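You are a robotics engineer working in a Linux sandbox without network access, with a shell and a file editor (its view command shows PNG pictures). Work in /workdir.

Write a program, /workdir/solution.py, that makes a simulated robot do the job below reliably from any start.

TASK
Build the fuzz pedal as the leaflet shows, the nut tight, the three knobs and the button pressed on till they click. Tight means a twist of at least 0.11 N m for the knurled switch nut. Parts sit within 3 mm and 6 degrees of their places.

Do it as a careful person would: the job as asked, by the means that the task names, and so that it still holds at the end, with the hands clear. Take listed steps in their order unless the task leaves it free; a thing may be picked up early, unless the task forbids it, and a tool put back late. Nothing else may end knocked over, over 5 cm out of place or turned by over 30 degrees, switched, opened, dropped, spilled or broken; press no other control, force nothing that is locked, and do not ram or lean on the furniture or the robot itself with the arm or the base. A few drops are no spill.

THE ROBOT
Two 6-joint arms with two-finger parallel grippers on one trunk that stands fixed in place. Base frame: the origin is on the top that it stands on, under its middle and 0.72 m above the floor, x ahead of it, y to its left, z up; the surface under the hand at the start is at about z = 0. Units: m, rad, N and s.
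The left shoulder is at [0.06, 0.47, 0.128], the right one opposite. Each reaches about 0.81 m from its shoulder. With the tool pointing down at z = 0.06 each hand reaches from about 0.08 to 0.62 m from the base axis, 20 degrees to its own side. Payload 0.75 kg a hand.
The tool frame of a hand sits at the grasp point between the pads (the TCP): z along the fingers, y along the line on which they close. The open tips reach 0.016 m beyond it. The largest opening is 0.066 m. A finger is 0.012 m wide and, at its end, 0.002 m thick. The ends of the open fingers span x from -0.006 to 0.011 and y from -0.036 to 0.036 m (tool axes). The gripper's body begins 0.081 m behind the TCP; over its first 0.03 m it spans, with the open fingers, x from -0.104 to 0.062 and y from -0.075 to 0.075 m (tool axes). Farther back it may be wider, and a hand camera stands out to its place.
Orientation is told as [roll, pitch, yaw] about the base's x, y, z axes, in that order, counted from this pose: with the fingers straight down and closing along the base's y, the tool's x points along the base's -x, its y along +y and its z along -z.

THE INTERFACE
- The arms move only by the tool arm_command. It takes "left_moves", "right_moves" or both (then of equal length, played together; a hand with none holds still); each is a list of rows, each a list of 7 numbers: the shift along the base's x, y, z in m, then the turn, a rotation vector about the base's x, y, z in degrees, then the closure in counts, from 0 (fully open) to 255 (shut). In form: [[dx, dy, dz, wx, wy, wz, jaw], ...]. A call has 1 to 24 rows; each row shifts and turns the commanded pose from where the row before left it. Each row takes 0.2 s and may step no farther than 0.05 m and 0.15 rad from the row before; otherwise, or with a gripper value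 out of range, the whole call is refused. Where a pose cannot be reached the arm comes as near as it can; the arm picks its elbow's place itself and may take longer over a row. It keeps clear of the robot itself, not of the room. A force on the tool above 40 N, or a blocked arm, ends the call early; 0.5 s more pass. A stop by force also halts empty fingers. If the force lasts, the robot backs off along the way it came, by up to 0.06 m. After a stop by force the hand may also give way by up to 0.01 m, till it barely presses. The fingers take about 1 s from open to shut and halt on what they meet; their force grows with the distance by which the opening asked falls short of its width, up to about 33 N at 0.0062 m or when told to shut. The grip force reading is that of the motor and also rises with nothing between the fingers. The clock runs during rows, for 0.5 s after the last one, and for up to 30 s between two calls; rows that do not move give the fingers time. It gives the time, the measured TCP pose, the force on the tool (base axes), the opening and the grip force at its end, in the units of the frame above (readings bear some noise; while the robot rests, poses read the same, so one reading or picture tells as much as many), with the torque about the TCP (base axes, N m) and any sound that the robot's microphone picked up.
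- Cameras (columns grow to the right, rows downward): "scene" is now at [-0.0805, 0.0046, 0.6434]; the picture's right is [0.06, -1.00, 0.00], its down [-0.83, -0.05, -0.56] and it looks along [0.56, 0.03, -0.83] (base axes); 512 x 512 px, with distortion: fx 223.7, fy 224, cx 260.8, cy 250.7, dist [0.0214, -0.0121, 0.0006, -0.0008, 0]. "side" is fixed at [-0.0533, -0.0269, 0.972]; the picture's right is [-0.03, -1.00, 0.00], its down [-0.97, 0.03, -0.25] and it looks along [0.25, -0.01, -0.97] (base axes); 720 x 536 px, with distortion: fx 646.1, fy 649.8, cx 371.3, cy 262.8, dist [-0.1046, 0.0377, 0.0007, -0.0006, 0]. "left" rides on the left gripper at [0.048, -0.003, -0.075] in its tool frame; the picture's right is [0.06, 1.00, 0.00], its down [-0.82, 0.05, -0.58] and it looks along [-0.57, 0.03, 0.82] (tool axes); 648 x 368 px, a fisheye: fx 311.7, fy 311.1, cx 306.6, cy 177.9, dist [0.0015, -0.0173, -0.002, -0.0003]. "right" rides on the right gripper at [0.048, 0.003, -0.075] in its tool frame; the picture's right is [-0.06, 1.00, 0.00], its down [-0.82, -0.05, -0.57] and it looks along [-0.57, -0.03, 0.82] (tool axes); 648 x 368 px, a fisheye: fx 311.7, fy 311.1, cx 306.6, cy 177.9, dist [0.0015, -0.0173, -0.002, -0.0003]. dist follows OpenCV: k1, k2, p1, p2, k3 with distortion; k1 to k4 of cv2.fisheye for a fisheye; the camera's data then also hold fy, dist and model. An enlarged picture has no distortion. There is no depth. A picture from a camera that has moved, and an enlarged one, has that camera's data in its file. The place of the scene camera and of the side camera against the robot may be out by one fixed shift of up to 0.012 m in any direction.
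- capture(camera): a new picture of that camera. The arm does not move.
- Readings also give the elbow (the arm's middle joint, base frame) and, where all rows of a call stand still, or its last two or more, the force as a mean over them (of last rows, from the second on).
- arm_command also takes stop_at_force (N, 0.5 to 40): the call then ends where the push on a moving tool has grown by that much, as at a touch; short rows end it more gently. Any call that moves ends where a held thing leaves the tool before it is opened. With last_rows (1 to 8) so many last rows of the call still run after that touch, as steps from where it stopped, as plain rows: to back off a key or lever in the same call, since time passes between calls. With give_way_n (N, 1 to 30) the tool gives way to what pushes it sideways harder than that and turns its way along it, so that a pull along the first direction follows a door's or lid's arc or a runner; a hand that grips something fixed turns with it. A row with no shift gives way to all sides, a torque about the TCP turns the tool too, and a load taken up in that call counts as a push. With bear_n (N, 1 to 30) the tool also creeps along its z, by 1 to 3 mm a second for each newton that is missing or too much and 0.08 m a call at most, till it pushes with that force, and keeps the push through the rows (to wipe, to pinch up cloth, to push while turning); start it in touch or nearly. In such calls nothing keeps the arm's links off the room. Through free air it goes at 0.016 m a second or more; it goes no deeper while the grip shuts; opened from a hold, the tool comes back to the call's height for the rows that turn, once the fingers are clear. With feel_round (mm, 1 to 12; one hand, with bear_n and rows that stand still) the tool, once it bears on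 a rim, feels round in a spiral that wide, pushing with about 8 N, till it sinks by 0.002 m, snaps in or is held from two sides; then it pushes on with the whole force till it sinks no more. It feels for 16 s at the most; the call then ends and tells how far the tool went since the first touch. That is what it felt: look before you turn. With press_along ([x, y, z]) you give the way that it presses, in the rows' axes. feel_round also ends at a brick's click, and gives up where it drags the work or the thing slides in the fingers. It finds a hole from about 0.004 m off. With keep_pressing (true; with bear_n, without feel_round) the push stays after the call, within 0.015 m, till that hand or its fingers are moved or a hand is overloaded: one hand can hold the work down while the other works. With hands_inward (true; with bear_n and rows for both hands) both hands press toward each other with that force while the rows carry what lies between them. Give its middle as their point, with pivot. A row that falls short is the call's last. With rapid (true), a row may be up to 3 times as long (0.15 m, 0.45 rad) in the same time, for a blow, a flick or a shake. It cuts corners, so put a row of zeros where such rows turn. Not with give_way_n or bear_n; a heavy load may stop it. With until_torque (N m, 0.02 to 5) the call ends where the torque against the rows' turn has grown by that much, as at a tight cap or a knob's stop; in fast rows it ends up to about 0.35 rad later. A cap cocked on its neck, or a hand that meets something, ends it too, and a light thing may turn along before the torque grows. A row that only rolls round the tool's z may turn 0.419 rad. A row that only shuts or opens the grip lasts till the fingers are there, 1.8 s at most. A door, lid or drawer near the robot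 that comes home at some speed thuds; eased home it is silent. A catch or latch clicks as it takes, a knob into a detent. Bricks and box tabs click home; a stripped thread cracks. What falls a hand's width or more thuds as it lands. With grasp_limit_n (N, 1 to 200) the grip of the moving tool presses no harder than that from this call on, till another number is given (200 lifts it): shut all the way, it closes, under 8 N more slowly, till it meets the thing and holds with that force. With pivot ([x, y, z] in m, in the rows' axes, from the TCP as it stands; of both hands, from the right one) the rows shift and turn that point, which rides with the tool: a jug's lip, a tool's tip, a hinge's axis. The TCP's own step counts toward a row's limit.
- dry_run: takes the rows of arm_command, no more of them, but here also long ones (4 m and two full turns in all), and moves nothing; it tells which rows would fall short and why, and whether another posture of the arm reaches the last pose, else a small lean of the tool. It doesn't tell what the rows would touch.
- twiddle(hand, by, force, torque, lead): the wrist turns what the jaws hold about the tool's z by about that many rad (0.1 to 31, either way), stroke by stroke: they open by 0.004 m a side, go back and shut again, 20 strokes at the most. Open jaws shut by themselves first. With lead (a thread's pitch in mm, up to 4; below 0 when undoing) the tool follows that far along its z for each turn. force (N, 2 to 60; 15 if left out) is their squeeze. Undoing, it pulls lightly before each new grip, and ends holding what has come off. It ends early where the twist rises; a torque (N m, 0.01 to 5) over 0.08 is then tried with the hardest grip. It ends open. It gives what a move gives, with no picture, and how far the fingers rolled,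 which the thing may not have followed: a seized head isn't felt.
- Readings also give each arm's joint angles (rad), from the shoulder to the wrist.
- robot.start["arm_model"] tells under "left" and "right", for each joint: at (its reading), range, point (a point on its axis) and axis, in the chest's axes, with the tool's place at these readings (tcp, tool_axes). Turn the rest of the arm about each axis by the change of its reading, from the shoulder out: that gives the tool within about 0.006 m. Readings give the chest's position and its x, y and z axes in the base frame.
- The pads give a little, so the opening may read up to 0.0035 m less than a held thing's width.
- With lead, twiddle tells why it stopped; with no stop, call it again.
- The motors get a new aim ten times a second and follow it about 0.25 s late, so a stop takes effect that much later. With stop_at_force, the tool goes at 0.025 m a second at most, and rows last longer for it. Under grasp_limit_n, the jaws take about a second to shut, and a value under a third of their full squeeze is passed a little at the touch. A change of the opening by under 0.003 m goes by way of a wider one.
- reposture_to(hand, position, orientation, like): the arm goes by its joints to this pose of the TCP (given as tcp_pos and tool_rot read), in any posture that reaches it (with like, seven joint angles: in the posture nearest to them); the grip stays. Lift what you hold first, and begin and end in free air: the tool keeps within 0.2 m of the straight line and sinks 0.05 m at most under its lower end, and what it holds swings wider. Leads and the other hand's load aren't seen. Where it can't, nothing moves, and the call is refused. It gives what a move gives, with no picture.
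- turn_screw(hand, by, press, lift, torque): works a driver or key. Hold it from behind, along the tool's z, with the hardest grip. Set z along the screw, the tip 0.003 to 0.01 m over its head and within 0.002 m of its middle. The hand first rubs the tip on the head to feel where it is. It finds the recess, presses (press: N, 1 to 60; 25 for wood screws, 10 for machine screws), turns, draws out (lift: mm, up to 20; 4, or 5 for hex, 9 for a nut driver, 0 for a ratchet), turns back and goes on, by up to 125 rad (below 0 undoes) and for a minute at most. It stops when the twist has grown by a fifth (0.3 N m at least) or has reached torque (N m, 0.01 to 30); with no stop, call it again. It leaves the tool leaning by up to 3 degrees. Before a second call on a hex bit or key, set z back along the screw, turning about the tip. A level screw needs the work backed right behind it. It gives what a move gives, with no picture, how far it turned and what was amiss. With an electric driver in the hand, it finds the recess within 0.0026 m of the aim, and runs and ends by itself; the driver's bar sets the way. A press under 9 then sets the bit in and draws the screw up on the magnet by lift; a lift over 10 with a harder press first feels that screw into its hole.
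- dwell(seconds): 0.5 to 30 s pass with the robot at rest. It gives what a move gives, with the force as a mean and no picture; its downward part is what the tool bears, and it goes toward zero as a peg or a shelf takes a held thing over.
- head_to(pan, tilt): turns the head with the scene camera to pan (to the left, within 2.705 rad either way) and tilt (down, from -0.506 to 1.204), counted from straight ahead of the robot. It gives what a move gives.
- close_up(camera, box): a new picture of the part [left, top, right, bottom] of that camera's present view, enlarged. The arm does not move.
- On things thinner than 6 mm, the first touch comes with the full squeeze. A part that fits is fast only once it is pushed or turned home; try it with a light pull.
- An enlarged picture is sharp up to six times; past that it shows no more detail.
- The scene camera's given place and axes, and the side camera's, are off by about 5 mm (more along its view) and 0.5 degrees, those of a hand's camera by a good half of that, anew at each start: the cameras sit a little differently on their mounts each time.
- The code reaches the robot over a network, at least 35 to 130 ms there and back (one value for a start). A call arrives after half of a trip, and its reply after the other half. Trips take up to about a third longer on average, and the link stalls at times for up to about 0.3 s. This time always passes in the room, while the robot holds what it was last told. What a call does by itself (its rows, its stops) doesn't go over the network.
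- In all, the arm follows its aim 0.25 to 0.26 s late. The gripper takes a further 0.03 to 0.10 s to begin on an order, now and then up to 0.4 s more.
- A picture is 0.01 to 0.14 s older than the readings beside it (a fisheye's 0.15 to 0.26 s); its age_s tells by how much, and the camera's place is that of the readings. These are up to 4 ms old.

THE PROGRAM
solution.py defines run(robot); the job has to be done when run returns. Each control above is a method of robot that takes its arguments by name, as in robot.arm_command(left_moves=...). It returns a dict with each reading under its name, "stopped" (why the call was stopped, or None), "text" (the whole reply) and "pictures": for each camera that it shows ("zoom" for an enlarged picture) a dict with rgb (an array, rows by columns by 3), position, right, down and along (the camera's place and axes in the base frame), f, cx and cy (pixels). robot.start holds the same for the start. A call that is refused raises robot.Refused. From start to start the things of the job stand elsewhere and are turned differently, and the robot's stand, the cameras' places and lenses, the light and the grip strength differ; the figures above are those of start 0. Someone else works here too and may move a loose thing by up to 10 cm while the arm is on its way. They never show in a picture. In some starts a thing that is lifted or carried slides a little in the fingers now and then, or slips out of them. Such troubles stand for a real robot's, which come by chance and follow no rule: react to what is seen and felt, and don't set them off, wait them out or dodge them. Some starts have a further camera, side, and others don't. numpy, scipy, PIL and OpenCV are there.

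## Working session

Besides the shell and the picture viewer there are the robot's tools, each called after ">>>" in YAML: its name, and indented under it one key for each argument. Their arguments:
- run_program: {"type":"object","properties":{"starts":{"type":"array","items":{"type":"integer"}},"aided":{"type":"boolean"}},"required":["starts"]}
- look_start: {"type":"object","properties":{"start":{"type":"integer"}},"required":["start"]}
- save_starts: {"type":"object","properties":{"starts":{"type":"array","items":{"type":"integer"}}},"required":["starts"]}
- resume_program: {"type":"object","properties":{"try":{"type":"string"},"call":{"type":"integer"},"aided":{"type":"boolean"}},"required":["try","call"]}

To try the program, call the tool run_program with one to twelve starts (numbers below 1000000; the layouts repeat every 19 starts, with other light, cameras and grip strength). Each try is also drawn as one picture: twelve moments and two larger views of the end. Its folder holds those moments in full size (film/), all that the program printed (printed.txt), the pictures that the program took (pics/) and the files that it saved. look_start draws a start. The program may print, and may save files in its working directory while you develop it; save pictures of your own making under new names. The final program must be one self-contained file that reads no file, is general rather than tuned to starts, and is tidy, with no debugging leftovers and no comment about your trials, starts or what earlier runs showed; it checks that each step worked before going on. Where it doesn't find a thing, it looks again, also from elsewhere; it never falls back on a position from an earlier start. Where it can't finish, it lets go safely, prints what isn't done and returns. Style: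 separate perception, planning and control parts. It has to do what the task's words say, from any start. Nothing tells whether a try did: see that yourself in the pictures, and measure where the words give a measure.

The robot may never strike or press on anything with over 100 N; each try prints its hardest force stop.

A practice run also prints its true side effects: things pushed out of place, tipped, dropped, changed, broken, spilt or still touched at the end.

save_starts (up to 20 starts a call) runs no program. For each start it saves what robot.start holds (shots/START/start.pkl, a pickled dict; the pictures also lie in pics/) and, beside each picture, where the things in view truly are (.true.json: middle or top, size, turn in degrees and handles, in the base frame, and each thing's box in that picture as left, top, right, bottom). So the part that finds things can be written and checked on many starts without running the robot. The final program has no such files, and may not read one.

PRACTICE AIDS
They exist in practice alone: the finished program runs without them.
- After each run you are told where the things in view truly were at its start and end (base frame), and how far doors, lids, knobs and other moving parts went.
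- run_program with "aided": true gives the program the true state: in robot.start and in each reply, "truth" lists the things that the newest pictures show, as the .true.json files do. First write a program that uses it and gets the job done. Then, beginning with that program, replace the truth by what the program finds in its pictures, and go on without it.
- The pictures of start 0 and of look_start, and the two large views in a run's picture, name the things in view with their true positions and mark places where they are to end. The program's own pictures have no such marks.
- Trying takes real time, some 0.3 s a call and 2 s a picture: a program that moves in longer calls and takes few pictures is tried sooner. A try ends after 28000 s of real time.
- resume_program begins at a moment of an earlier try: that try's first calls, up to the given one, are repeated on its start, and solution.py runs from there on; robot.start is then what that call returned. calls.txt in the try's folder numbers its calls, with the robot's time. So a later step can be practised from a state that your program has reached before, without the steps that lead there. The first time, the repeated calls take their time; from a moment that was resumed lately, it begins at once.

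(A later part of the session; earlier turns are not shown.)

```bash
cd /workdir && cat src/40_survey* src/45_eyes*
```

```text
# ======================================================================================
# Perception: the table as the scene camera sees it
# ======================================================================================

# Redness, blueness and brightness against the green mat (logarithms), and how much each may differ.
COLOURS = {
    "mat": ((0, 0, -0.2), (0.06, 0.06, 0.6)),
    "tray": ((0.05, 0.19, 0), (0.04, 0.045, 0.3)),
    "base": ((0.15, 0.1, 0.15), (0.06, 0.045, 0.7)),
    "battery": ((0.22, -0.8, 0.35), (0.14, 0.4, 0.4)),
    "board": ((-0.37, -0.26, -0.7), (0.19, 0.17, 0.9)),
    "shell": ((0.68, -0.7, 0), (0.17, 0.25, 0.5)),
    "washer": ((0.11, 0.11, 0.5), (0.07, 0.06, 0.35)),
    "nut": ((0.14, 0.075, 0), (0.1, 0.045, 0.6)),
    "red": ((1.15, 0, -0.8), (0.3, 0.15, 0.6)),
    "cream": ((0.15, -0.04, 0.4), (0.08, 0.06, 0.3)),
    "blue": ((-0.22, 0.55, -0.3), (0.15, 0.15, 0.4)),
    "button": ((0.56, 0.8, -0.9), (0.15, 0.15, 0.8)),
}
LARGE = ("shell", "base", "board", "battery")
SMALL = ("button", "red", "blue", "washer", "cream", "nut")
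PALE = ("base", "washer", "cream")
FEET = ("left foot", "right foot", "post's foot")


def tones(light):
    return np.stack([light[..., 0] - light[..., 1], light[..., 2] - light[..., 1], light[..., 1]], -1)


def along_sight(camera, point, height):
    """The place at this height that shows in the camera where the point does."""
    eye = camera[:3, 3]
    return eye + (point - eye) * (eye[2] - height) / (eye[2] - point[2])


class TableMap:
    """Pictures laid flat on the table, in colours relative to the mat; rows run along x, columns along y."""

    CELL, LOW, SIZE, HEIGHT = 1.0 * MM, np.array([-0.07, -0.5]), (640, 1040), 8 * MM

    def __init__(self, views, camera):
        self.views, self.camera = views, camera
        cells = self.place(np.indices(self.SIZE).reshape(2, -1).T)
        in_camera = apply(inverse(camera), cells)
        light, inset = np.zeros((*self.SIZE, 3), np.float32), np.zeros(self.SIZE)
        for view in views:
            pixels = view.project(in_camera).reshape(*self.SIZE, 2).astype(np.float32)
            depth = np.minimum(pixels, view.size - 1 - pixels).min(2)
            colours = cv2.remap(np.log(view.rgb.astype(np.float32) + 10), pixels, None, cv2.INTER_LINEAR)
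            light[depth > inset], inset = colours[depth > inset], np.maximum(inset, depth)
        self.known = inset > 0
        light = cv2.GaussianBlur(light, (0, 0), 0.8)
        self.colour = self.against_mat(light)
        self.white = np.median((self.colour - tones(light))[self.known], 0)
        self.glaring = light.max(2) > np.log(190)

    def place(self, cells):
        cells = np.atleast_2d(cells)
        return np.c_[self.LOW + cells * self.CELL, np.full(len(cells), self.HEIGHT)]

    def cells(self, points):
        """Where points above the table show in the map."""
        eye = self.camera[:3, 3]
        flat = eye[:2] + (points[:, :2] - eye[:2]) * (eye[2] - self.HEIGHT) / (eye[2] - points[:, 2:])
        return (flat - self.LOW) / self.CELL

    def against_mat(self, light):
        """Redness, blueness and brightness (as logarithms) less those of the mat nearby."""
        colour = tones(light)
        coarse, known = colour[::4, ::4], self.known[::4, ::4]
        greenness = -coarse[..., :2].sum(2)
        usual = np.median(coarse[known & (greenness > np.percentile(greenness[known], 50))], 0)
        mat = np.broadcast_to(usual, coarse.shape)
        for tolerance, reach in (((0.07, 0.07, 0.6), 20), ((0.045, 0.045, 0.35), 12)):
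            weight = cv2.erode((known & np.all(np.abs(coarse - mat) < tolerance, 2)).astype(np.float32), np.ones((3, 3)))
            mat = ((cv2.GaussianBlur(coarse * weight[..., None], (0, 0), reach) + 1e-3 * mat)
                   / (cv2.GaussianBlur(weight, (0, 0), reach)[..., None] + 1e-3))
        return colour - cv2.resize(mat.astype(np.float32), self.SIZE[::-1])

    def likeness(self, name, leeway=1):
        """How well each cell suits a thing's colour; a pale thing that glares may be bleached to white."""
        usual, tolerance = np.float32(COLOURS[name])
        error = (self.colour - usual) / tolerance
        if name in PALE:
            bleach = (self.white - usual) / tolerance * np.float32([1, 1, 0])
            error -= (self.glaring * np.clip(error @ bleach / (bleach @ bleach + 1e-6), 0, 1))[..., None] * bleach
        like = self.known * np.exp(-0.25 * ((error / leeway) ** 2).sum(2) ** 2)
        return like if leeway == 1 else like * (1 - self.likeness("mat")) * (1 - self.likeness("tray"))

    def covered(self, shape, frame, rim=2):
        """The cells in which a thing shows, with a rim of so many cells."""
        mask = np.zeros(self.SIZE, np.uint8)
        for corners in shape.pieces:
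            cells = self.cells(np.minimum(apply(frame, corners), (1, 1, 0.3)))
            cv2.fillConvexPoly(mask, cv2.convexHull(np.int32(cells[:, ::-1])), 1)
        return cv2.dilate(mask, np.ones((2 * rim + 1,) * 2)) > 0

    def spots(self, name, free, leeway):
        """The likeliest places of a part, by colour and size, in the free cells: (likeness, point)."""
        like = self.likeness(name, leeway) * free
        size = np.ptp(PARTS[name].shape.corners(), axis=0)[:2].min() / self.CELL
        if name in LARGE:
            response = cv2.GaussianBlur(like, (0, 0), 0.3 * size)
        else:
            radius = np.hypot(*np.mgrid[-22:23, -22:23]) / (size / 2)
            body = (radius < 1) & (radius > 0.6 * (name in RINGS))
            rest = ~body & (np.abs(radius - 1.2) > 0.2) & (radius < 1.8)
            response = cv2.filter2D(like, -1, np.float32(body / body.sum() - rest / rest.sum()))
        peaks = np.argwhere((response == cv2.dilate(response, np.ones((25, 25)))) & (response > 0.08) & free)
        strengths = response[tuple(peaks.T)]
        return [(strengths[k], self.place(peaks[k])[0]) for k in np.argsort(-strengths)[:4]]

    def trays(self):
        """The middle, turn and size (mm) of each grey tray."""
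        grey = cv2.morphologyEx(np.uint8(self.likeness("tray") > 0.4), cv2.MORPH_OPEN, np.ones((7, 7)))
        for outline in cv2.findContours(grey, cv2.RETR_EXTERNAL, cv2.CHAIN_APPROX_SIMPLE)[0]:
            if cv2.contourArea(outline) > 5000:
                middle, size, turn = cv2.minAreaRect(outline[:, 0, ::-1].copy())
                yield self.place(np.array(middle))[0], turn * DEG, np.array(size) + 8

    def back_edge(self):
        """How far ahead the mat is free: up to the leaflets, or else as far as the map goes."""
        share = (self.likeness("mat") > 0.3)[:, 480:900].mean(1)
        covered = np.flatnonzero((share < 0.12) & (np.arange(len(share)) > 380))
        return self.place(np.array([covered[0] if len(covered) else len(share), 520]))[0]

    def view_of(self, point):
        """The picture that has the point farthest from its border."""
        seen = apply(inverse(self.camera), [point])
        return max(self.views, key=lambda view: np.minimum(view.project(seen), view.size - view.project(seen)).min())

    def raised(self, point, height):
        return along_sight(self.camera, point, height)


class Survey:
    """Finds things on the table, mainly with the scene camera, and enters them in the belief."""

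    NAME = "scene camera"

    def __init__(self, robot, belief, mistaken=()):
        self.robot, self.belief = robot, belief
        robot.head_to(pan=0.0, tilt=1.1)
        self.whole = View(robot.capture(camera="scene")["pictures"]["scene"])
        belief.place(self.NAME, None, self.whole.frame, spread(8 * MM, 0.5 * DEG))
        self.mistaken = list(mistaken)      # (name, place) of finds that a closer look did not bear out
        self.rough = set()                  # the parts that no hand's camera has seen yet

    def picture(self, points):
        """An enlarged picture that takes in these points."""
        pixels = self.whole.project(apply(inverse(self.whole.frame), points))
        box = np.clip([pixels.min(0), pixels.max(0)], 0, self.whole.size - 1)
        return View(self.robot.close_up(camera="scene", box=[int(edge) for edge in box.ravel()])["pictures"]["zoom"])

    def table_map(self):
        views = [self.picture([(x, y + side, 0) for x in xs for side in (-0.17, 0.17)])
                 for xs in ((-0.06, 0.3), (0.22, 0.6)) for y in (-0.33, -0.1, 0.13, 0.36)]
        return TableMap(views, self.belief.pose(self.NAME))

    def enter(self, name, shape, frame, covariance, camera, height_doubt):
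        """Enter a thing as seen from a camera, whose errors it shares; its distance follows from its height."""
        seen = inverse(self.belief.pose(camera)) @ frame
        sight = np.r_[unit(seen[:3, :3].T @ seen[:3, 3]), 0, 0, 0]
        self.belief.shapes[name] = shape
        self.belief.place(name, camera, seen, covariance + 0.1 ** 2 * np.outer(sight, sight))
        self.belief.attach(name, None)
        upward = np.r_[frame[2, :3], 0, 0, 0]
        self.belief.observe(name, None, frame, np.outer(upward, upward) / height_doubt ** 2)

    def furnish(self, table):
        """Enter what stays where it is: the trays, the leaflets and the microphone."""
        close = spread(1 * MM, 0.01 * DEG)
        for k, (middle, turn, size) in enumerate(table.trays()):
            self.enter(f"tray {k}", tray_shape(*size), pose(middle * (1, 1, 0), rot(turn * EZ)), close, self.NAME, 1 * MM)
        edge = table.raised(table.back_edge(), 0.0)
        self.enter("leaflets", leaflet_shape(), pose(edge), close, self.NAME, 1 * MM)
        self.find_microphone([edge[0] - 0.03], 14)

    def find_microphone(self, distances, margin, least=-1):
        """Enter the microphone, which hangs about this far ahead, with so many millimetres of room round it."""
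        view = self.picture([(x + more, y, z) for x in distances for more in (-0.07, 0.03) for y in (-0.35, 0.35) for z in (0.15, 0.4)])
        camera, shape = self.belief.pose(self.NAME), microphone_shape()
        tried = [slide(view, shape, inverse(camera) @ pose((x, y, 0)), 0.035 * view.f / 0.6, 0)
                 for x in distances for y in np.arange(-0.32, 0.33, 0.04)]
        score, seen = max(tried, key=lambda entry: entry[0])
        if score > least:
            spot = along_sight(camera, apply(camera @ seen, shape.middle()), shape.middle()[2]) * (1, 1, 0)
            self.enter("microphone", pillar((24 + margin, 226 - margin, 480)), pose(spot), spread(1 * MM, 0.01 * DEG), self.NAME, 1 * MM)

    def floor_under(self, table, point, name):
        """The height of what a part lies on if it shows at this point of the map: mat, tray or shell."""
        heights = np.arange(40, 0, -1) * MM
        sight = np.array([table.raised(point, height) for height in heights])
        inside = [shape.distance(apply(inverse(self.belief.pose(other)), sight)) < 0.5 * MM
                  for other, shape in self.belief.shapes.items()
                  if other.startswith("tray") or (other == "shell" and name in SMALL)]
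        return max([0.0, *heights[np.any(inside, 0)]]) if inside else 0.0

    def free_cells(self, table, name, taken):
        """Where the map can show this part rather than one of the things named."""
        free = np.ones(table.SIZE, bool)
        for other in (*FEET, "leaflets", *taken):
            if other != name and other in self.belief.shapes:
                rim = 16 if other in FEET and name in SMALL else 2
                free &= ~table.covered(self.belief.shapes[other], self.belief.pose(other), rim)
        return free

    def mistakes_at(self, name, point):
        return sum(other == name and np.hypot(*(place - point)[:2]) < 0.025 for other, place in self.mistaken)

    def fit_at(self, table, name, point):
        """The best fit of a part's edges at a spot of the map, however it is turned there."""
        shape, view, back = plain_shape(name), table.view_of(point), inverse(table.camera)
        floor = self.floor_under(table, point, name) * (0.5 if name in LARGE else 2 if name == "washer" else 1)
        shows_at = {"base": 5 * MM, "board": 5 * MM}.get(name, 1.5 * shape.middle()[2])
        frame = pose(table.raised(point, floor + shows_at) * (1, 1, 0) + floor * EZ)
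        tilt = {"base": 0.5, "shell": 4}.get(name, 7)
        covariance = spread(3 * MM, np.array([tilt, tilt, 3]) * DEG)
        if name in LARGE:
            candidates = [back @ turned for turned in spun(frame, range(0, 360, 8))]
            fit = best_of(view, shape, candidates, 0.3 * np.ptp(shape.corners(), axis=0).max(), covariance)
        else:
            fit = locate(view, shape, [back @ frame], covariance, keep=1)
        found = table.camera @ fit.seen if name in LARGE or fit.score > 0.5 else frame
        if name in SMALL:       # its tilt cannot be told from so far away
            found = pose(apply(found, shape.middle()) - shape.middle())
        return fit.score, pose(table.raised(found[:3, 3], floor), found[:3, :3])

    def find(self, table, name, taken, leeway=1):
        """The pose at which the map shows a part, or None."""
        spots = table.spots(name, self.free_cells(table, name, taken), leeway)
        strongest = max((strength for strength, point in spots if not self.mistakes_at(name, point)), default=0)
        best = (0.6, None)
        for strength, point in spots:
            if strength > 0.5 * strongest or name in SMALL:
                score, frame = self.fit_at(table, name, point)
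                raised = name == "washer" and frame[2, 3] > 0       # a flat washer is laid out where fingers can take it
                merit = score + strength * (1 + raised) if name in SMALL else 1.5 * score + 0.3 * strength
                best = max(best, (merit - 0.55 * self.mistakes_at(name, frame[:3, 3]), frame), key=lambda entry: entry[0])
        return best[1]

    def update(self, table, camera=NAME):
        """Enter the loose parts and the pedal wherever they are not yet known to be."""
        belief = self.belief
        pedal = belief.riders("base")
        placed = [name for name in belief.shapes if belief.parent[name] in ("base", *HANDS)]
        for name in (*LARGE, *SMALL):
            shows = "shell" if name == "base" and "shell" in pedal else name
            if name in placed:
                continue
            taken = [other for other in (LARGE if name in LARGE else PARTS)
                     if not (name == "base" and other in ("base", *pedal)) and belief.parent.get(other) not in HANDS]
            frame = self.find(table, shows, taken)
            if frame is None and name not in belief.shapes:
                frame = self.find(table, shows, [other for other in taken if other not in LARGE])
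            if frame is None and name not in belief.shapes:
                frame = self.find(table, shows, taken, leeway=2.5)
            if frame is not None:
                if name == "base":
                    frame = levelled(frame if shows == name else frame @ inverse(belief.local[shows]))
                if name not in belief.shapes or np.hypot(*(belief.pose(name) - frame)[:2, 3]) > 0.015:
                    tilt = 1 if name == "base" else 8
                    self.enter(name, plain_shape(name), frame, spread(3.5 * MM, np.array([tilt, tilt, 4]) * DEG), camera, 4 * MM)
                    self.rough.add(name)


# ======================================================================================
# Perception: looking with a hand's camera
# ======================================================================================

class HandCamera:
    """Takes enlarged pictures from one hand and works what they show into the belief."""

    def __init__(self, robot, belief, hand):
        picture = robot.start["pictures"][hand]
        self.robot, self.belief, self.hand, self.name = robot, belief, hand, hand + " camera"
        self.f, self.centre = picture["f"], np.array([picture["cx"], picture["cy"]])
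        self.size = np.array(picture["rgb"].shape[1::-1])
        self.mount = inverse(read_pose(robot.start, hand)) @ camera_frame(picture)
        self.finger_sightings = 0
        belief.place(self.name, hand, self.mount, spread(3.5 * MM, 0.35 * DEG))

    def pixels(self, points):
        """Where points of the camera frame lie in the whole fisheye picture."""
        aside = np.linalg.norm(points[:, :2], axis=1, keepdims=True)
        return self.centre + self.f * np.arctan2(aside, points[:, 2:]) * unit(points[:, :2])

    def snap(self, name):
        """A picture of as much of the thing as can be in sight, wherever it may be."""
        seen = self.belief.pose(name, self.name)
        points = self.belief.shapes[name].edges(inverse(seen)[:3, 3])[0]
        for shape, frame, margin in self.blockers(name):
            back = inverse(frame)
            open_view = ~shape.hides(apply(back @ seen, points), back[:3, 3], margin - 1.5 * MM)
            points = points[open_view] if open_view.sum() > 10 else points
        doubt = np.sqrt(np.linalg.eigvalsh(self.belief.doubt(name, self.name)[:3, :3])[-1])
        return self.picture(apply(seen, points), 3 * doubt)

    def picture(self, points, slack):
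        """An enlarged picture of points of the camera frame, with this much room round them."""
        spots, slack = self.pixels(points), 8 + self.f * slack / np.linalg.norm(points.mean(0))
        limits = np.maximum(self.centre - 210, 0), np.minimum(self.centre + 210, self.size - 1)
        low, high = np.clip(spots.min(0) - slack, *limits), np.clip(spots.max(0) + slack, *limits)
        half = np.maximum((high - low) / 2, 55)
        middle = np.clip((low + high) / 2, half, self.size - half - 1)
        return self.close_up([*(middle - half), *(middle + half)])

    def close_up(self, box):
        view = View(self.robot.close_up(camera=self.hand, box=[int(edge) for edge in box])["pictures"]["zoom"])
        chain = self.belief.chains[self.hand]
        angles = chain.solve(view.frame @ inverse(self.mount), self.belief.angles[self.hand])
        if angles is not None:
            self.belief.arm_moved(self.hand, angles)
        return view

    def blockers(self, name):
        """What may stand between the camera and the thing."""
        found = []
        place = self.belief.pose(name)[:3, 3]
        for other, shape in self.belief.shapes.items():
            if other != name and (other in PARTS or other == self.hand) and (name, other) != ("switch", "base"):
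                if np.linalg.norm(self.belief.pose(other)[:3, 3] - place) < 0.2:
                    touching = {self.belief.parent[other], other} & {self.belief.parent[name], name} - {None}
                    margin = 0.8 * MM if other == self.hand else -0.2 * MM if touching else 1.0 * MM
                    found.append((shape, self.belief.pose(other, self.name), margin))
        return found

    def fit(self, view, name, change=pose()):
        """The thing's best fit in the view, sought round where it is believed to be, or round a changed pose."""
        slopes = carried_over(change)
        covariance = 1.5 * slopes @ self.belief.doubt(name, self.name) @ slopes.T + spread(0.2 * MM, 0.3 * DEG)
        prior = self.belief.pose(name, self.name) @ change
        return locate(view, self.belief.shapes[name], [prior], covariance, self.blockers(name))

    def fit_level(self, view, name):
        """The best fit of a part that stands level, as most do."""
        frame, covariance = self.belief.pose(name), spread(0.2 * MM, np.array([1.5, 1.5, 4]) * DEG)
        covariance[:3, :3] += 1.5 * self.belief.doubt(name, self.name)[:3, :3]
        prior = inverse(self.belief.pose(self.name)) @ shifted(levelled(frame), frame[2, 3] * EZ)
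        return locate(view, self.belief.shapes[name], [prior], covariance, self.blockers(name))

    def take_in(self, name, fit):
        """Work a fit into the belief, allowing for the model's own errors."""
        sight = fit.seen[:3, :3].T @ fit.seen[:3, 3]
        floor = spread(0.06 * MM, 0.15 * DEG)
        floor[:3, :3] += np.outer(sight, sight) * 0.003 ** 2
        information = fit.information @ np.linalg.inv(np.eye(6) + floor @ fit.information)
        self.belief.observe(name, self.name, fit.seen, information)

    def surprise(self, name, fit):
        """The squared distance, in standard deviations, of a fit from what was believed."""
        error = offset(self.belief.pose(name, self.name), fit.seen)
        doubt = self.belief.doubt(name, self.name) + spread(0.25 * MM, 0.3 * DEG)
        return error @ np.linalg.solve(np.eye(6) + fit.information @ doubt, fit.information @ error)

    def in_sight(self, name):
        """Whether enough of a thing's edges should show for a fit."""
        seen = self.belief.pose(name, self.name)
        points, _, weights = self.belief.shapes[name].edges(inverse(seen)[:3, 3])
        open_view = ~self.belief.shapes[name].hides(points, inverse(seen)[:3, 3], -0.12 * MM)
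        for shape, frame, margin in self.blockers(name):
            open_view &= ~shape.hides(apply(inverse(frame) @ seen, points), inverse(frame)[:3, 3], margin)
        return weights[open_view].sum() > 18

    def look(self, name, slacks=(spread(0, 0),), loose=None):
        """Measure a thing; returns whether it was seen.

        The thing, or the frame `loose` that it rides on, may have moved since the last look:
        `slacks` are covariances of such a move, tried in turn.
        """
        for slack in slacks if self.in_sight(name) else ():
            self.belief.loosen(loose or name, slack)
            fit = self.fit(self.snap(name), name)
            if fit.score > 0.5 and fit.support > 12 and self.surprise(name, fit) < 40:
                self.take_in(name, fit)
                return True
            self.belief.loosen(loose or name, -slack)
        return False

    def turn_of(self, name):
        """By how much a thing has turned about the upright since the last look; the belief stays as it is."""
        slack = spread(4 * MM, np.array([2, 2, 8]) * DEG)
        self.belief.loosen(name, slack)
        fit = self.fit(self.snap(name), name)
        self.belief.loosen(name, -slack)
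        return abs(yaw_of(inverse(self.belief.pose(name, self.name)) @ fit.seen)) if fit.score > 0.5 else np.inf

    def find_among(self, name, candidates, loose=None):
        """Find a thing that has moved far, near one of these poses; the frame `loose`, if given, has slid with it."""
        belief, shape = self.belief, self.belief.shapes[name]
        candidates = [inverse(belief.pose(self.name)) @ frame for frame in candidates]
        view = self.picture(np.vstack([apply(seen, shape.corners()) for seen in candidates]), 0.004)
        fit = best_of(view, shape, candidates, 0.008, spread(2 * MM, 5 * DEG), self.blockers(name))
        if fit.score < 0.6:
            return False
        between = belief.pose(name, loose or name)
        move = between @ inverse(belief.pose(name, self.name)) @ fit.seen @ inverse(between)
        belief.restate(loose or name, levelled(move) if loose else move)
        return self.look(name, [sliding(3) if loose else spread(1.5 * MM, 4 * DEG)], loose)

    def find_fingers(self):
        """Learn how the camera sits on the hand from the open fingers in its picture."""
        fit = self.fit(self.close_up([*(self.centre - 160), *(self.centre + 160)]), self.hand)
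        if fit.score > 0.7:
            self.belief.observe(self.hand, self.name, fit.seen, fit.information)
            self.finger_sightings += 1

    def any_way_round(self, view, name):
        """The best fit of a part near its believed place, whichever side it lies on and however it is turned."""
        shape, frame = self.belief.shapes[name], self.belief.pose(name)
        under = pose((*apply(frame, shape.middle())[:2], apply(frame, shape.corners())[:, 2].min().clip(0)))
        back, fits = inverse(self.belief.pose(self.name)), []
        reach = 0.008 + 2 * np.sqrt(np.trace(self.belief.doubt(name, self.name)[:3, :3]) / 3)
        for roll in (0,) if name == "base" else (0, 90, 180, -90):
            turns = (0,) if name in SMALL and roll % 180 == 0 else range(0, 360, 12)
            candidates = [back @ turned @ resting(name, roll) for turned in spun(under, turns)]
            fits.append(best_of(view, shape, candidates, reach, spread(4 * MM, 7 * DEG), self.blockers(name), 2 if roll else 5))
        return max(fits, key=lambda fit: fit.merit)

    def colour_of(self, view, name, seen):
        """The knob or button whose hue a fitted part has, against that of the whole picture."""
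        shape = self.belief.shapes[name]
        points = shape.middle() + 0.92 * (shape.samples[None, :, :3] - shape.middle())
        hues = tones(np.log(colours_at(view, seen, points) + 10))[0] - np.median(tones(np.log(view.rgb[::8, ::8] + 10.0)), (0, 1))
        errors = np.array([np.linalg.norm((hues - COLOURS[other][0])[:, :2], axis=1) for other in CLICKING])
        votes = np.bincount(errors.argmin(0), minlength=len(CLICKING))
        return CLICKING[np.argmax(votes * [0.25 if other in PALE else 1 for other in CLICKING])]     # glare pales any colour

    def recognise(self, name):
        """A first look at a part: whether it is there, and which way round it lies."""
        belief = self.belief
        belief.shapes[name] = plain_shape(name)
        view = self.snap(name)
        other = self.fit(view, name, spun(pose(), [180])[0]) if name in LARGE else self.fit_level(view, name)
        fit = max(self.fit(view, name), other, key=lambda fit: fit.merit)
        if fit.score < 0.72:
            belief.loosen(name, sliding(6))
            wider = self.snap(name)
            other = self.any_way_round(wider, name)
            if other.score > 0.6 and other.merit > fit.merit + 5:
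                fit, view = other, wider
        if fit.score < 0.5 or (name in CLICKING and self.colour_of(view, name, fit.seen) != name):
            return False
        self.turn_over(name, (inverse(belief.pose(name, self.name)) @ fit.seen)[:3, :3])
        self.allow_for_move(name, fit)
        self.take_in(name, fit)
        if name in (*RINGS, *SHAFTS) and tilt_of(belief.pose(name)) > (90 if name in RINGS else 135) * DEG:
            self.turn_over(name, rot(np.pi * EX))       # the outline is the same either way up
        if name in SHAFTS and tilt_of(belief.pose(name)) < 45 * DEG:
            self.find_pointer(view, name)
        return True

    def allow_for_move(self, name, fit):
        """Put a part that is found far from its believed place down to a move, rather than to the arm's errors."""
        shift = np.linalg.norm((self.belief.pose(name, self.name) - fit.seen)[:3, 3])
        excess = max(shift ** 2 / 3 - np.trace(self.belief.doubt(name, self.name)[:3, :3]) / 2, 0)
        self.belief.loosen(name, spread(np.sqrt(excess + (2 * MM) ** 2), np.array([0, 0, 5] if name == "base" else [5, 5, 5]) * DEG))

    def turn_over(self, name, turn):
        middle = self.belief.shapes[name].middle()
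        self.belief.restate(name, pose(middle - turn @ middle, turn))

    def find_pointer(self, view, name):
        """Give an upright knob its turn; where its top shows no pointer, it stands on its head."""
        turn, clarity = pointer_turn(view, self.belief.pose(name, self.name))
        if clarity > 0.05:
            self.belief.restate(name, pose(rotation=rot(turn * EZ)))
            self.belief.shapes[name] = PARTS[name].shape
        else:
            self.turn_over(name, rot(np.pi * EX))
```

```bash
cd /workdir && cat src/50_kin* src/55_room* src/60_grasps*
```

```text
# ======================================================================================
# Planning: kinematics
# ======================================================================================

DOWN = np.diag([-1.0, 1.0, -1.0])


def read_pose(readings, hand):
    turn = Rotation.from_euler("xyz", readings[hand + "_tool_rot"]).as_matrix()
    return pose(readings[hand + "_tcp_pos"], turn @ DOWN)


class Chain:
    """The six joints of one arm, from the model that the robot gives of itself."""

    def __init__(self, start, hand):
        model = start["arm_model"][hand]
        self.used = [k for k, axis in enumerate(model["axis"]) if np.any(axis)]
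        chest = pose(start["chest position"], np.array(start["chest axes"]).T)
        self.zero = np.array(model["at"])[self.used]
        self.low, self.high = np.array(model["range"])[self.used].T
        self.points = apply(chest, np.array(model["point"])[self.used])
        self.axes = unit(np.array(model["axis"])[self.used]) @ chest[:3, :3].T
        left, _, right = np.linalg.svd(np.array(model["tool_axes"]).T)
        self.tool = chest @ pose(model["tcp"], left @ right)

    def links(self, angles):
        """The tool's pose, and a point on each joint's axis with that axis."""
        turn, shift = np.eye(3), np.zeros(3)
        points, axes = np.zeros((6, 3)), np.zeros((6, 3))
        for k, change in enumerate(angles - self.zero):
            points[k], axes[k] = turn @ self.points[k] + shift, turn @ self.axes[k]
            turn = turn @ rot(self.axes[k] * change)
            shift = points[k] - turn @ self.points[k]
        return pose(shift, turn) @ self.tool, points, axes

    def forward(self, angles):
        return self.links(angles)[0]

    def jacobian(self, angles):
        """The tool's pose, and its step (in its own axes) for a turn of each joint."""
        tool, points, axes = self.links(angles)
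        return tool, np.c_[np.cross(axes, tool[:3, 3] - points) @ tool[:3, :3], axes @ tool[:3, :3]].T

    def solve(self, target, near):
        """Joint angles that reach the pose, found from a posture nearby; None if there are none."""
        angles = np.array(near, float)
        for _ in range(20):
            tool, slopes = self.jacobian(angles)
            error = offset(tool, target)
            if np.abs(error).max() < 2e-5:
                return angles
            step = np.linalg.solve(slopes.T @ slopes + 1e-7 * np.eye(6), slopes.T @ error)
            angles += step * min(1.0, 0.5 / np.abs(step).max())
        return None

    def posture(self, target, near=None):
        """Joint angles for the pose with the elbow up and bent and every joint well in range, or None."""
        wrist = target[:3, 3] - 0.2 * target[:3, 2] - self.points[1]
        if np.linalg.norm(wrist) > 0.59:
            return None
        fresh = near is None
        if fresh:
            near = np.array([self.axes[0, 2] * np.arctan2(wrist[1], wrist[0]), 0.2, 1.6, 0.0, 1.3, 0.0])
            tool, slopes = self.jacobian(near)
            near[5] = np.sign(slopes[5, 5]) * yaw_of(inverse(tool) @ target)
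        angles = self.solve(target, near)
        if angles is None:
            return None
        if fresh:
            angles[5] = wrap(angles[5])
        return angles if self.is_easy(angles, 0.12) else None

    def is_easy(self, angles, spare=0.0):
        """Whether the joints are off their stops and elbow and wrist are bent, with this much to spare."""
        return np.all((angles > self.low + 0.03 + spare) & (angles < self.high - 0.03 - spare)) and min(angles[2] - 0.43, angles[4] - 0.13) > spare

    def line(self, start, end, spacing=0.02):
        """Postures that take the tool straight from one to the other, the last joint turning evenly."""
        first, last = (self.forward(np.r_[angles[:5], 0]) for angles in (start, end))
        count = 1 + int(max(np.linalg.norm(last[:3, 3] - first[:3, 3]) / spacing, np.abs(end - start).max() / 0.25))
        postures, near = [], np.r_[start[:5], 0]
        for share in np.arange(1, count + 1) / count:
            near = self.solve(blend(first, last, share), near)
            if near is None or np.any((near < self.low) | (near > self.high)):
                return None
            postures.append(near + (0, 0, 0, 0, 0, start[5] + share * (end[5] - start[5])))
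        return postures


# ======================================================================================
# Planning: clearance and routes
# ======================================================================================

HAND_BALLS = np.array([(48, 0, -75, 17), (-72, 0, -118, 38), (0, 0, -135, 42), (0, 0, -170, 42), (0, 0, -205, 45)]
                      + [(0, y, -98, 32) for y in (-52, -26, 0, 26, 52)]) * MM


@functools.lru_cache(maxsize=64)
def hand_balls(opening):
    """Balls (x, y, z, radius) in the tool frame that stand for the hand at an opening in millimetres."""
    fingers = [(2.4 + x * (5 + 0.35 * up), side * (opening / 2 + out), 16 - up, 0)
               for up in (0, 3, 6, 10, 14, 19, 25, 32, 40, 50, 60, 72) for side in (-1, 1)
               for x in (-1, -0.5, 0, 0.5, 1) for out in (0.1 * up, min(1.5 + 0.35 * up, 22))]
    return np.vstack([np.array(fingers) * MM, HAND_BALLS])


def load_balls(shape, in_tool):
    """Points on the box round a carried part, in the tool frame."""
    low, high = shape.bounds()
    grid = [np.linspace(a, b, 2 + int((b - a) / 0.015)) for a, b in zip(low, high)]
    points = apply(in_tool, list(itertools.product(*grid)))
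    return np.c_[points, np.zeros(len(points))]


class Room:
    """The things that stand about, as they are now believed to stand."""

    def __init__(self, belief, without=()):
        self.things = []
        for name, shape in belief.shapes.items():
            if name not in without and not belief.goes_with_hand(name):
                frame, (low, high) = belief.pose(name), shape.bounds()
                self.things.append((shape, inverse(frame), apply(frame, shape.middle()), np.linalg.norm(high - low) / 2))

    def gap(self, frame, balls, most=0.03):
        """The least distance between the things and these balls, given in a frame."""
        points, gap = apply(frame, balls[:, :3]), most
        for shape, back, middle, radius in self.things:
            near = np.linalg.norm(points - middle, axis=1) - balls[:, 3] < radius + gap
            if near.any():
                gap = min(gap, (shape.distance(apply(back, points[near])) - balls[near, 3]).min())
        return gap

    def arm_gap(self, chain, angles, balls):
        """The clearance of hand and forearm; the fingertips may come down to the table."""
        tool, points, _ = chain.links(angles)
        forearm = np.c_[np.linspace(points[4], points[2], 8), np.full(8, 0.045)]
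        over_table = apply(tool, balls[:, :3])[:, 2] - balls[:, 3]
        over_table[balls[:, 2] > 0] += 4 * MM
        return min(self.gap(tool, balls), self.gap(pose(), forearm), over_table.min())


def ready_pose(hand, x=0.22, y=0.24, z=0.13, turn=45):
    """The tool pointing down on the hand's own side, with the camera facing the middle of the table."""
    side = 1 if hand == "left" else -1
    return pose((x, side * y, z), rot(-side * turn * DEG * EZ) @ DOWN)


LEVERS = np.array([0.4, 0.45, 0.3, 0.2, 0.2, 0.1])      # roughly how far the hand moves for a turn of each joint


def joint_line(start, end):
    count = 1 + int(np.linalg.norm((end - start) * LEVERS) / 0.015)
    return list(np.linspace(start, end, count + 1)[1:])


def plain_ways(chain, start, end):
    """Lists of postures that take the tool from one to the other: straight, then over ever higher arches."""
    ends = [chain.forward(angles) for angles in (start, end)]
    top = max(frame[2, 3] for frame in ends)
    for rise in (None, 0.0, 0.025, 0.05, 0.09):
        stops = [start, end]
        if rise is not None:
            stops[1:1] = [chain.solve(shifted(frame, (top + rise - frame[2, 3]) * EZ), angles)
                          for frame, angles in zip(ends, (start, end))]
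        if all(stop is not None for stop in stops):
            legs = [chain.line(a, b) for a, b in zip(stops, stops[1:])]
            if all(leg is not None for leg in legs):
                yield sum(legs, [])


def winding_way(is_clear, chain, start, end):
    """Postures from one to the other, found by growing a random tree from each till the two meet; or None."""
    random, trees = np.random.default_rng(0), ([[start]], [[end]])

    def grow(tree, target):
        path = tree[np.argmin(np.linalg.norm((np.array([path[-1] for path in tree]) - target) * LEVERS, axis=1))]
        for angles in joint_line(path[-1], target):
            if not is_clear(angles):
                return path, False
            path = path + [angles]
            tree.append(path)
        return path, True

    def somewhere(tree):
        """A posture near one in the tree or, every other time, one over the open middle of the table."""
        near = tree[random.integers(len(tree))][-1]
        place = random.uniform((0.14, -0.12, 0.06), (0.28, 0.12, 0.18)) + (0, chain.forward(near)[1, 3], 0)
        middle = chain.posture(pose(place, DOWN)) if random.random() < 0.5 else None
        if middle is None:
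            return near + random.normal(0, 0.045 / LEVERS)
        return np.r_[middle[:5], random.choice([start[5], end[5], near[5]])]

    for side in (0, 1) * 250:
        path = grow(trees[side], somewhere(trees[side]))[0]
        other, met = grow(trees[1 - side], path[-1])
        if met:
            return straightened(is_clear, other + path[::-1] if side else path + other[::-1])
    return None


def straightened(is_clear, path):
    """The postures after the first of a path, with every corner cut that can be."""
    postures, here = [], 0
    while here < len(path) - 1:
        there = next((k for k in range(len(path) - 1, here + 1, -2) if all(map(is_clear, joint_line(path[here], path[k])))), here + 1)
        postures, here = postures + joint_line(path[here], path[there]), there
    return postures


def route(room, chain, start, end, balls):
    """The plainest way between two postures that keeps well clear, else one that touches nothing, else None.

    Near its ends a way need be no clearer than they are.
    """
    ends = np.array([chain.forward(angles) for angles in (start, end)])
    end_gaps = np.array([room.arm_gap(chain, angles, balls) for angles in (start, end)])
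    if end_gaps[1] < -3 * MM:
        return None

    def is_clear(angles, wanted):
        tool = chain.forward(angles)
        if not chain.is_easy(angles) or tool[2, 2] > max(ends[:, 2, 2].max() + 0.05, -0.75):
            return False
        eased = end_gaps + 0.4 * np.maximum(np.linalg.norm(tool[:3, 3] - ends[:, :3, 3], axis=1) - 0.03, 0)
        return room.arm_gap(chain, angles, balls) > min(eased.min() - 1 * MM, wanted)

    for wanted in (15 * MM, 7 * MM, 1 * MM):
        check = functools.partial(is_clear, wanted=wanted)
        postures = next((way for way in plain_ways(chain, start, end) if all(map(check, way))), None)
        if postures is None and wanted < 10 * MM:
            postures = winding_way(check, chain, start, end)
        if postures is not None:
            return postures
    return None


# ======================================================================================
# Planning: grasps and places
# ======================================================================================

LEANS = (0, 10, -10, 20, -20, 30, -30, 45, -45, 135, -135)


@dataclass
class Goal:
    frame: np.ndarray       # a pose in which to set a part down
    cost: float = 0.0
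    is_seat: bool = False


@dataclass
class Grasp:
    hand: str
    tool: np.ndarray        # the tool's pose in the part's frame
    width: float            # of the part between the pads (mm)
    opening: float          # of the fingers on the way in (mm)
    cost: float


def backed(tool, distance):
    return tool @ pose((0, 0, -distance))


def gripping_pose(grip, turn, lean):
    return pose(np.array(grip.centre) * MM, rot(turn * DEG * EZ) @ DOWN @ rot(lean * DEG * EY)) @ pose(-PADS)


def lean_cost(tool):
    return (np.arccos(np.clip(-tool[2, 2], -1, 1)) / (20 * DEG)) ** 2


def stance_cost(room, chain, tool, opening, lift):
    """How awkward it is to stand at this tool pose and to leave it by `lift`; inf where it cannot be."""
    raised = chain.posture(shifted(tool, lift))
    angles = None if raised is None else chain.posture(tool, raised)
    if angles is None:
        return np.inf
    gap = min(room.arm_gap(chain, posture, hand_balls(opening)) for posture in (angles, (angles + raised) / 2, raised))
    if gap < -1.5 * MM:
        return np.inf
    return (lean_cost(tool) + (max(1.5 - angles[2], 0) / 0.25) ** 2 + (max(6 * MM - gap, 0) / (2.5 * MM)) ** 2
            + 12 * (gap < 1 * MM) + 0.05 * angles[5] ** 2 + 10 * max(abs(angles[5]) - 2.5, 0))


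def choose_stance(belief, tools, opening, handicaps, without=()):
    """The cost, hand and tool pose of the handiest stance among these; `handicaps` gives a cost for each hand."""
    room = Room(belief, without)
    options = [(handicap + stance_cost(room, belief.true_chain(hand), tool, opening, 0.03 * EZ), hand, tool)
               for hand, handicap in handicaps.items() for tool in tools]
    return min(options, key=lambda entry: entry[0])


def lookouts(point):
    """Tool poses from which the hand's camera has a point in the middle of its picture."""
    return [backed(pose(point, rot(turn * DEG * EZ) @ DOWN @ rot(lean * DEG * EY)), 0.085)
            for turn in range(0, 360, 45) for lean in (0, 25, -25)]


def choose_goal(room, chain, in_part, width, goals, known, limit=np.inf):
    """The cost of the handiest goal for a part that is held so, and that goal; `known` keeps the stances tried."""
    best = (limit, None)
    for goal in goals:
        tool = goal.frame @ in_part
        if goal.cost + lean_cost(tool) < best[0] and lean_cost(tool) < (3 if goal.is_seat else 8):
            key = (id(chain), width, *np.round(tool[:3].ravel(), 4) + 0.0)
            if key not in known:
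                known[key] = stance_cost(room, chain, tool, min(width + 5, FULL_OPENING), 0.06 * EZ)
            best = min(best, (goal.cost + known[key], goal), key=lambda entry: entry[0])
    return best


def choose_grasp(belief, name, goals, handicaps, failed):
    """The handiest grasp that both takes the part from where it lies and sets it at one of the goals, or None.

    `handicaps` gives a cost for each hand; `failed` lists the grasps of this part that went wrong.
    """
    lying, room, known = belief.pose(name), Room(belief, [name]), {}
    chains = {hand: belief.true_chain(hand) for hand in handicaps}
    best = Grasp(None, None, 0, 0, 50)
    for lean, hand, grip in itertools.product(LEANS, handicaps, PARTS[name].grips):
        for turn in grip.turns:
            in_part = gripping_pose(grip, turn, lean)
            tool = lying @ in_part
            least = min(goal.cost + lean_cost(goal.frame @ in_part) for goal in goals)
            extra = handicaps[hand] + grip.cost + sum(3 for other in failed if other.hand == hand and np.abs(other.tool - in_part).max() < 0.4)
            for spare, cost in ((14, extra), (8, extra + 1), (5, extra + 4)):
                if cost + lean_cost(tool) + least < best.cost and lean_cost(tool) < 8:
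                    opening = min(grip.width + spare, FULL_OPENING)
                    cost += stance_cost(room, chains[hand], tool, opening, -0.05 * tool[:3, 2])
                    setting, goal = choose_goal(room, chains[hand], in_part, grip.width, goals, known, best.cost - cost)
                    if goal is not None:
                        best = Grasp(hand, in_part, grip.width, opening, cost + setting)
    return best if best.hand else None


def place_cost(belief, room, name, frame):
    """How poor a place this is for a part (far from a shoulder, near the post, hemmed in), and its clearance."""
    spots = apply(frame, np.array([(*SWITCH, 0), (*SHAFTS["red"], 0), (*SHAFTS["cream"], 0)] if name == "base" else [(0, 0, 0)]) * MM)
    near, far = sorted(np.hypot(*(spots - chain.points[0])[:, :2].T).max() for chain in belief.chains.values())
    if name == "base":      # what only the far hand reaches can be passed across by way of the mat
        far = min(far, 0.585)
    from_post = np.hypot(*spots[:, :2].T) - (0.18, 0.15, 0.15)[:len(spots)]
    headroom = room.gap(pose(), np.array([(*spot[:2], 0.2, radius) for spot, radius in zip(spots, (0.11, 0.08, 0.08))]))
    gap = room.gap(frame, load_balls(PARTS[name].shape, pose()))
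    shortfalls = (near - 0.52) / 0.02, (far - 0.52) / 0.02, -from_post.min() / 0.012, (0.01 - headroom) / 0.01, (0.028 - gap) / 0.009
    return (np.maximum(shortfalls, 0) ** 2).sum(), gap


def free_places(belief, name, count):
    """The best places on the open mat where the hands can get at a part, as goals."""
    room, goals = Room(belief, [name, *belief.riders(name)]), []
    turns = range(0, 360, 30) if name == "base" else (0, 45, 90, 135) if name in LARGE else (0,)
    for x, y in itertools.product(np.arange(0.125, 0.37, 0.015), np.arange(-0.18, 0.181, 0.015)):
        if room.gap(pose((x, y, 0)), np.zeros((1, 4))) > 0.015:
            for frame in spun(pose((x, y, 0)), turns):
                cost, gap = place_cost(belief, room, name, frame)
                goals.append(Goal(frame, cost + 5 * np.hypot(x - 0.2, y) + 100 * (gap < 7 * MM)))
    return sorted(goals, key=lambda goal: goal.cost)[:count]
```

```bash
cd /workdir && cat src/70_arm*
```

```text
# ======================================================================================
# Control: one arm
# ======================================================================================

class Trouble(Exception):
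    """A step did not go as planned."""


class Friction:
    """Learns how far each joint rests off its aim: by a sag, and by a drag against its last turn."""

    USUAL = np.array([2.5, 11, 6, 2.8, 3.2, 2.5]) * 1e-3

    def __init__(self, sag):
        self.sag, self.drag = sag, self.USUAL.copy()
        self.doubt = np.array([np.diag([0.01, 0.25 * drag]) ** 2 for drag in self.USUAL])

    def unsettle(self):
        self.doubt[:, 0, 0] += (0.5 * self.USUAL) ** 2

    def learn(self, leads, turned, sense):
        """Take in a move: the aims' leads over the joints at its end, their turns, and the way each was last driven."""
        far = np.abs(turned).max()
        self.doubt += np.array([np.diag([1e-6 + (0.015 * far) ** 2, (0.02 * drag) ** 2]) for drag in self.USUAL])
        if far < 0.06:
            sense = np.sign(turned) * (np.abs(turned) > 1e-3)
        stuck = np.sign(leads - self.sag) * (np.abs(leads - self.sag) > self.drag)
        for joint, side in enumerate(np.where(sense == 0, stuck, sense)):
            if side:
                reach = self.doubt[joint] @ (1, side)
                gain = reach / (reach @ (1, side) + 2.5e-3 ** 2)
                change = gain * (leads[joint] - self.sag[joint] - side * self.drag[joint])
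                self.sag[joint] += change[0]
                self.drag[joint] = np.clip(self.drag[joint] + change[1], 0.5 * self.USUAL[joint], 2.5 * self.USUAL[joint])
                self.doubt[joint] -= np.outer(gain, reach)


class Arm:
    """Moves one hand to poses of the belief, allowing for the friction in its joints."""

    SMALLEST = np.array([0.5, 1.5, 1.2, 1.2, 1.5, 1.2]) * 1e-3      # lesser turns of a joint are left out
    TOUCH = 2.5                                                     # N
    GIVE = 0.5 * MM                                                 # of the arm, for each newton on the hand

    def __init__(self, robot, belief, hand):
        self.robot, self.belief, self.hand = robot, belief, hand
        self.chain = Chain(robot.start, hand)
        belief.add_arm(hand, self.chain, self.read_angles(robot.start))
        self.camera = HandCamera(robot, belief, hand)
        self.aim = self.first_aim()
        self.friction = Friction(self.aim - self.angles)
        self.opening, self.held_width, self.clicks = FULL_OPENING, 0.0, 0
        self.free_strains = [2.0] * 3       # what the shoulder's torque has read on ways down through free air
        self.note(robot.start)

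    @property
    def angles(self):
        return self.belief.angles[self.hand]

    @property
    def tool(self):
        return self.belief.pose(self.hand)

    @property
    def load(self):
        return next((name for name in PARTS if self.belief.parent.get(name) == self.hand), None)

    def first_aim(self):
        """What the joints are told at the start: the hand sags from a pose that points straight down."""
        tool, slopes = self.chain.jacobian(self.angles)
        told = pose(tool[:3, 3] + 9 * MM * EZ, DOWN if np.abs(tool[:3, :3] - DOWN).max() < 0.05 else tool[:3, :3])
        weights = np.array([1, 1, 1, 10, 10, 10])       # a stretched arm cannot have both, and the turn matters more
        slopes, error = weights[:, None] * slopes, weights * offset(tool, told)
        return self.angles + np.linalg.solve(slopes.T @ slopes + 0.05 ** 2 * np.eye(6), slopes.T @ error)

    def square_push(self):
        """The way to drive the hand so that the soft joints push straight down rather than outward."""
        tool, points, axes = self.chain.links(self.angles)
        swings = np.cross(axes, tool[:3, 3] - points)[:3]
        return unit(-swings[:, 2] * (1, 2, 1) @ swings)       # the shoulder gives twice as much as the elbow

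    def crept(self, force, way):
        """What the joints are told after the robot has let the hand creep this way till it bears with this force."""
        tool, slopes = self.chain.jacobian(self.aim)
        rising = tool[2, :3] @ slopes[:3]
        lead = rising @ (self.aim - self.angles - self.friction.sag)
        depth = lead + np.abs(rising) @ self.friction.drag + (force + 5) * self.GIVE
        return self.aim - depth / way[2] * np.linalg.solve(slopes, np.r_[way @ tool[:3, :3], 0, 0, 0])

    def read_angles(self, reply):
        rough = np.array(reply[self.hand + "_joint angles"])[self.chain.used]
        fine = self.chain.solve(read_pose(reply, self.hand), rough)
        return fine if fine is not None and np.abs(fine - rough).max() < 0.02 else rough

    def note(self, reply):
        self.reply, self.width = reply, reply[self.hand + "_gripper_width"] / MM
        self.force, self.torque = np.array(reply[self.hand + "_force"]), np.array(reply[self.hand + "_torque"])
        self.clicks += any(sound in reply.get("text", "").partition("heard:")[2] for sound in ("snap", "click"))
        self.belief.shapes[self.hand] = finger_shape(FULL_OPENING if self.width > 65.3 else round(self.width, 1))
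        self.belief.arm_moved(self.hand, self.read_angles(reply))

    def strain(self):
        """The torque with which the shoulder bears down, friction included, and its lever."""
        tool, points, axes = self.chain.links(self.angles)
        swing = np.cross(axes[1], tool[:3, 3] - points[1])
        return np.sign(swing[2]) * (swing @ self.force + axes[1] @ self.torque), max(abs(swing[2]), 0.1)

    @property
    def push(self):
        """The force with which the hand presses down on something."""
        torque, lever = self.strain()
        return (torque - np.percentile(self.free_strains, 85)) / lever

    def send(self, aims, still=0, sense=np.zeros(6), **options):
        """One call through these aims for the joints; returns why it was stopped, if it was."""
        jaw = float(np.clip(255 * (1 - self.opening / FULL_OPENING), 0, 255))
        frames, before = [self.chain.forward(angles) for angles in (self.aim, *aims)], self.angles
        rows = [[*(b[:3, 3] - a[:3, 3]).tolist(), *(rotvec(b[:3, :3] @ a[:3, :3].T) / DEG).tolist(), jaw]
                for a, b in zip(frames, frames[1:])] + [[0.0] * 6 + [jaw]] * still
        self.note(self.robot.arm_command(**{self.hand + "_moves": rows}, **options))
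        self.aim = aims[-1] if len(aims) else self.aim
        stopped = self.reply["stopped"] or ("out of reach" if "out of reach" in self.reply["text"] else None)
        if stopped or "bear_n" in options:
            self.aim = self.angles.copy() if stopped else self.crept(options["bear_n"], options.get("press_along", -EZ))
            self.friction.unsettle()
        elif len(aims):
            if sense[1] > 0 and frames[0][2, 3] - frames[-1][2, 3] > 0.012 and (self.angles - before)[1] > 0.01:
                self.free_strains.append(self.strain()[0])
            if self.push < self.TOUCH or np.abs(self.angles - before).max() > 0.1:
                self.friction.learn(self.aim - self.angles, self.angles - before, sense)
        return stopped

    def follow(self, postures, speed=0.18):
        """Go through the postures, starting and stopping gently."""
        path = np.array([self.angles, *postures])
        frames = [self.chain.forward(angles) for angles in path]
        steps = np.array([offset(a, b) for a, b in zip(frames, frames[1:])])
        rows = np.maximum(np.linalg.norm(steps[:, :3], axis=1) / (0.2 * speed), np.linalg.norm(steps[:, 3:], axis=1) / 0.125)
        along = np.r_[0, np.cumsum(rows + 1e-9)]
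        calls, before, sense = int(np.ceil(along[-1] / 19)), self.angles, np.zeros(6)
        for call in range(calls):
            count = int(np.ceil(along[-1] / calls)) + 2 * (along[-1] > 0.5)
            pace = np.minimum(1, np.minimum(np.arange(1, count + 1), np.arange(count, 0, -1)) / 3 + 0.2)
            aims = []
            for mark in (call + np.cumsum(pace) / pace.sum()) * along[-1] / calls:
                angles = np.array([np.interp(mark, along, joint) for joint in path.T])
                turning = np.abs(angles - before) > self.SMALLEST
                sense, before = np.where(turning, np.sign(angles - before), sense), np.where(turning, angles, before)
                aims.append(angles + self.friction.sag + sense * self.friction.drag)
            stopped = self.send(aims, 2 * (call == calls - 1), sense)
            if stopped:
                raise Trouble(f"the {self.hand} hand was {stopped}")

    def balls(self):
        balls = hand_balls(round(self.width))
        if self.load is None:
            return balls
        return np.vstack([balls, load_balls(self.belief.shapes[self.load], self.belief.pose(self.load, self.hand))])

    def travel(self, *targets):
        """Go through free air to a tool pose; of several, to the first that has room round it."""
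        chain, room, balls = self.belief.true_chain(self.hand), Room(self.belief), self.balls()
        ends = [end for end in map(chain.posture, targets) if end is not None]
        for end in sorted(ends, key=lambda end: -min(room.arm_gap(chain, end, balls), 0.012)):
            postures = route(room, chain, self.angles, end, balls)
            if postures is not None:
                self.follow(postures)
                return
        raise Trouble(f"the {self.hand} hand has no free way")

    def check_near(self, target, distance):
        """Short moves are not checked for clearance, so none may be long."""
        miss = self.miss(target)
        if np.linalg.norm(miss[:3]) > distance or np.linalg.norm(miss[3:]) > 40 * DEG:
            raise Trouble(f"the {self.hand} hand is far from where it should be")

    def glide(self, target, speed=0.06):
        """Go straight to a tool pose nearby."""
        self.check_near(target, 0.15)
        chain = self.belief.true_chain(self.hand)
        end = chain.solve(target, self.angles)
        postures = None if end is None else chain.line(self.angles, end)
        if postures is None:
            raise Trouble(f"the {self.hand} hand cannot reach")
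        self.follow(postures, speed)

    def withdraw(self, shift):
        """Go straight back from the work by this shift, or by as much of it as leaves the hand's body clear."""
        chain, room = self.belief.true_chain(self.hand), Room(self.belief)
        least = min(room.arm_gap(chain, self.angles, HAND_BALLS), 3 * MM) - 1 * MM
        for share in (1, 0.75, 0.5, 0.25):
            end = chain.solve(shifted(self.tool, share * shift), self.angles)
            if end is not None and room.arm_gap(chain, end, HAND_BALLS) > least:
                self.glide(shifted(self.tool, share * shift), 0.08)
                return

    def edge_away(self):
        """Take the hand back or to its own side, whichever way leads best away from what is near it."""
        room, side = Room(self.belief), 1 if self.hand == "left" else -1
        if room.gap(self.tool, HAND_BALLS) < 0.03:
            ways = [0.08 * rot(side * turn * DEG * EZ) @ EX for turn in range(180, 89, -15)]
            way = max(ways, key=lambda way: sum(room.gap(shifted(self.tool, share * way), HAND_BALLS, 0.1) for share in (0.2, 0.5, 1)))
            self.glide(shifted(self.tool, way))

    def ease(self):
        """Stop pressing, without moving."""
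        self.send([self.angles + self.friction.sag], still=1)

    def bear(self, force, **options):
        """Press straight down with this force."""
        self.send([], still=10, bear_n=force, press_along=[0, 0, -1], **options)

    def miss(self, target):
        """The shift of the pads and the turn, both in base axes, that would bring the tool to the target."""
        tool = self.tool
        return np.r_[apply(target, PADS) - apply(tool, PADS), rotvec(target[:3, :3] @ tool[:3, :3].T)]

    def settle(self, target, across=0.8 * MM, height=2.0 * MM, angle=1.2 * DEG, tries=8):
        """Correct the tool's pose till it is this near the target; returns whether it already was.

        The demand eases with each try. The shoulder has by far the most friction, so it is not
        turned back where the other joints can do the work.
        """
        self.check_near(target, 0.06)
        allowed = np.array([across, across, height, angle, angle, angle])
        for attempt in range(tries):
            error = self.miss(target) / allowed
            if max(np.hypot(*error[:2]), abs(error[2]), np.linalg.norm(error[3:])) < 1 + 0.06 * attempt:
                return attempt == 0
            tool, points, axes = self.belief.true_chain(self.hand).links(self.angles)
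            slopes = np.c_[np.cross(axes, apply(tool, PADS) - points), axes].T / allowed[:, None]
            step = np.linalg.lstsq(slopes, error, rcond=None)[0]
            others = np.linalg.lstsq(slopes * (1, 0, 1, 1, 1, 1), error, rcond=None)[0]
            if step[1] < 0 and np.linalg.norm(slopes @ others - error) < 0.8:
                step = others
            self.follow([self.angles + step], 0.06)
        return False

    def roll(self, angle, step=0.4, **options):
        """Turn the last joint alone; a positive angle is clockwise for one who looks along the fingers."""
        sense = np.sign(self.chain.jacobian(self.angles)[1][5, 5])
        count = int(np.ceil(abs(angle) / step))
        turns = sense * angle * np.arange(1, count + 1) / count
        return self.send([self.aim + (0, 0, 0, 0, 0, turn) for turn in turns], **options)

    def wind_back(self):
        """Turn the last joint anticlockwise till it is near its stop."""
        sense = np.sign(self.chain.jacobian(self.angles)[1][5, 5])
        if abs(sense * self.angles[5] + 2.75) > 0.1:
            self.roll(-2.75 - sense * self.angles[5])

    def set_jaws(self, opening, **options):
        self.opening = opening
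        self.send([], still=1, **options)
```

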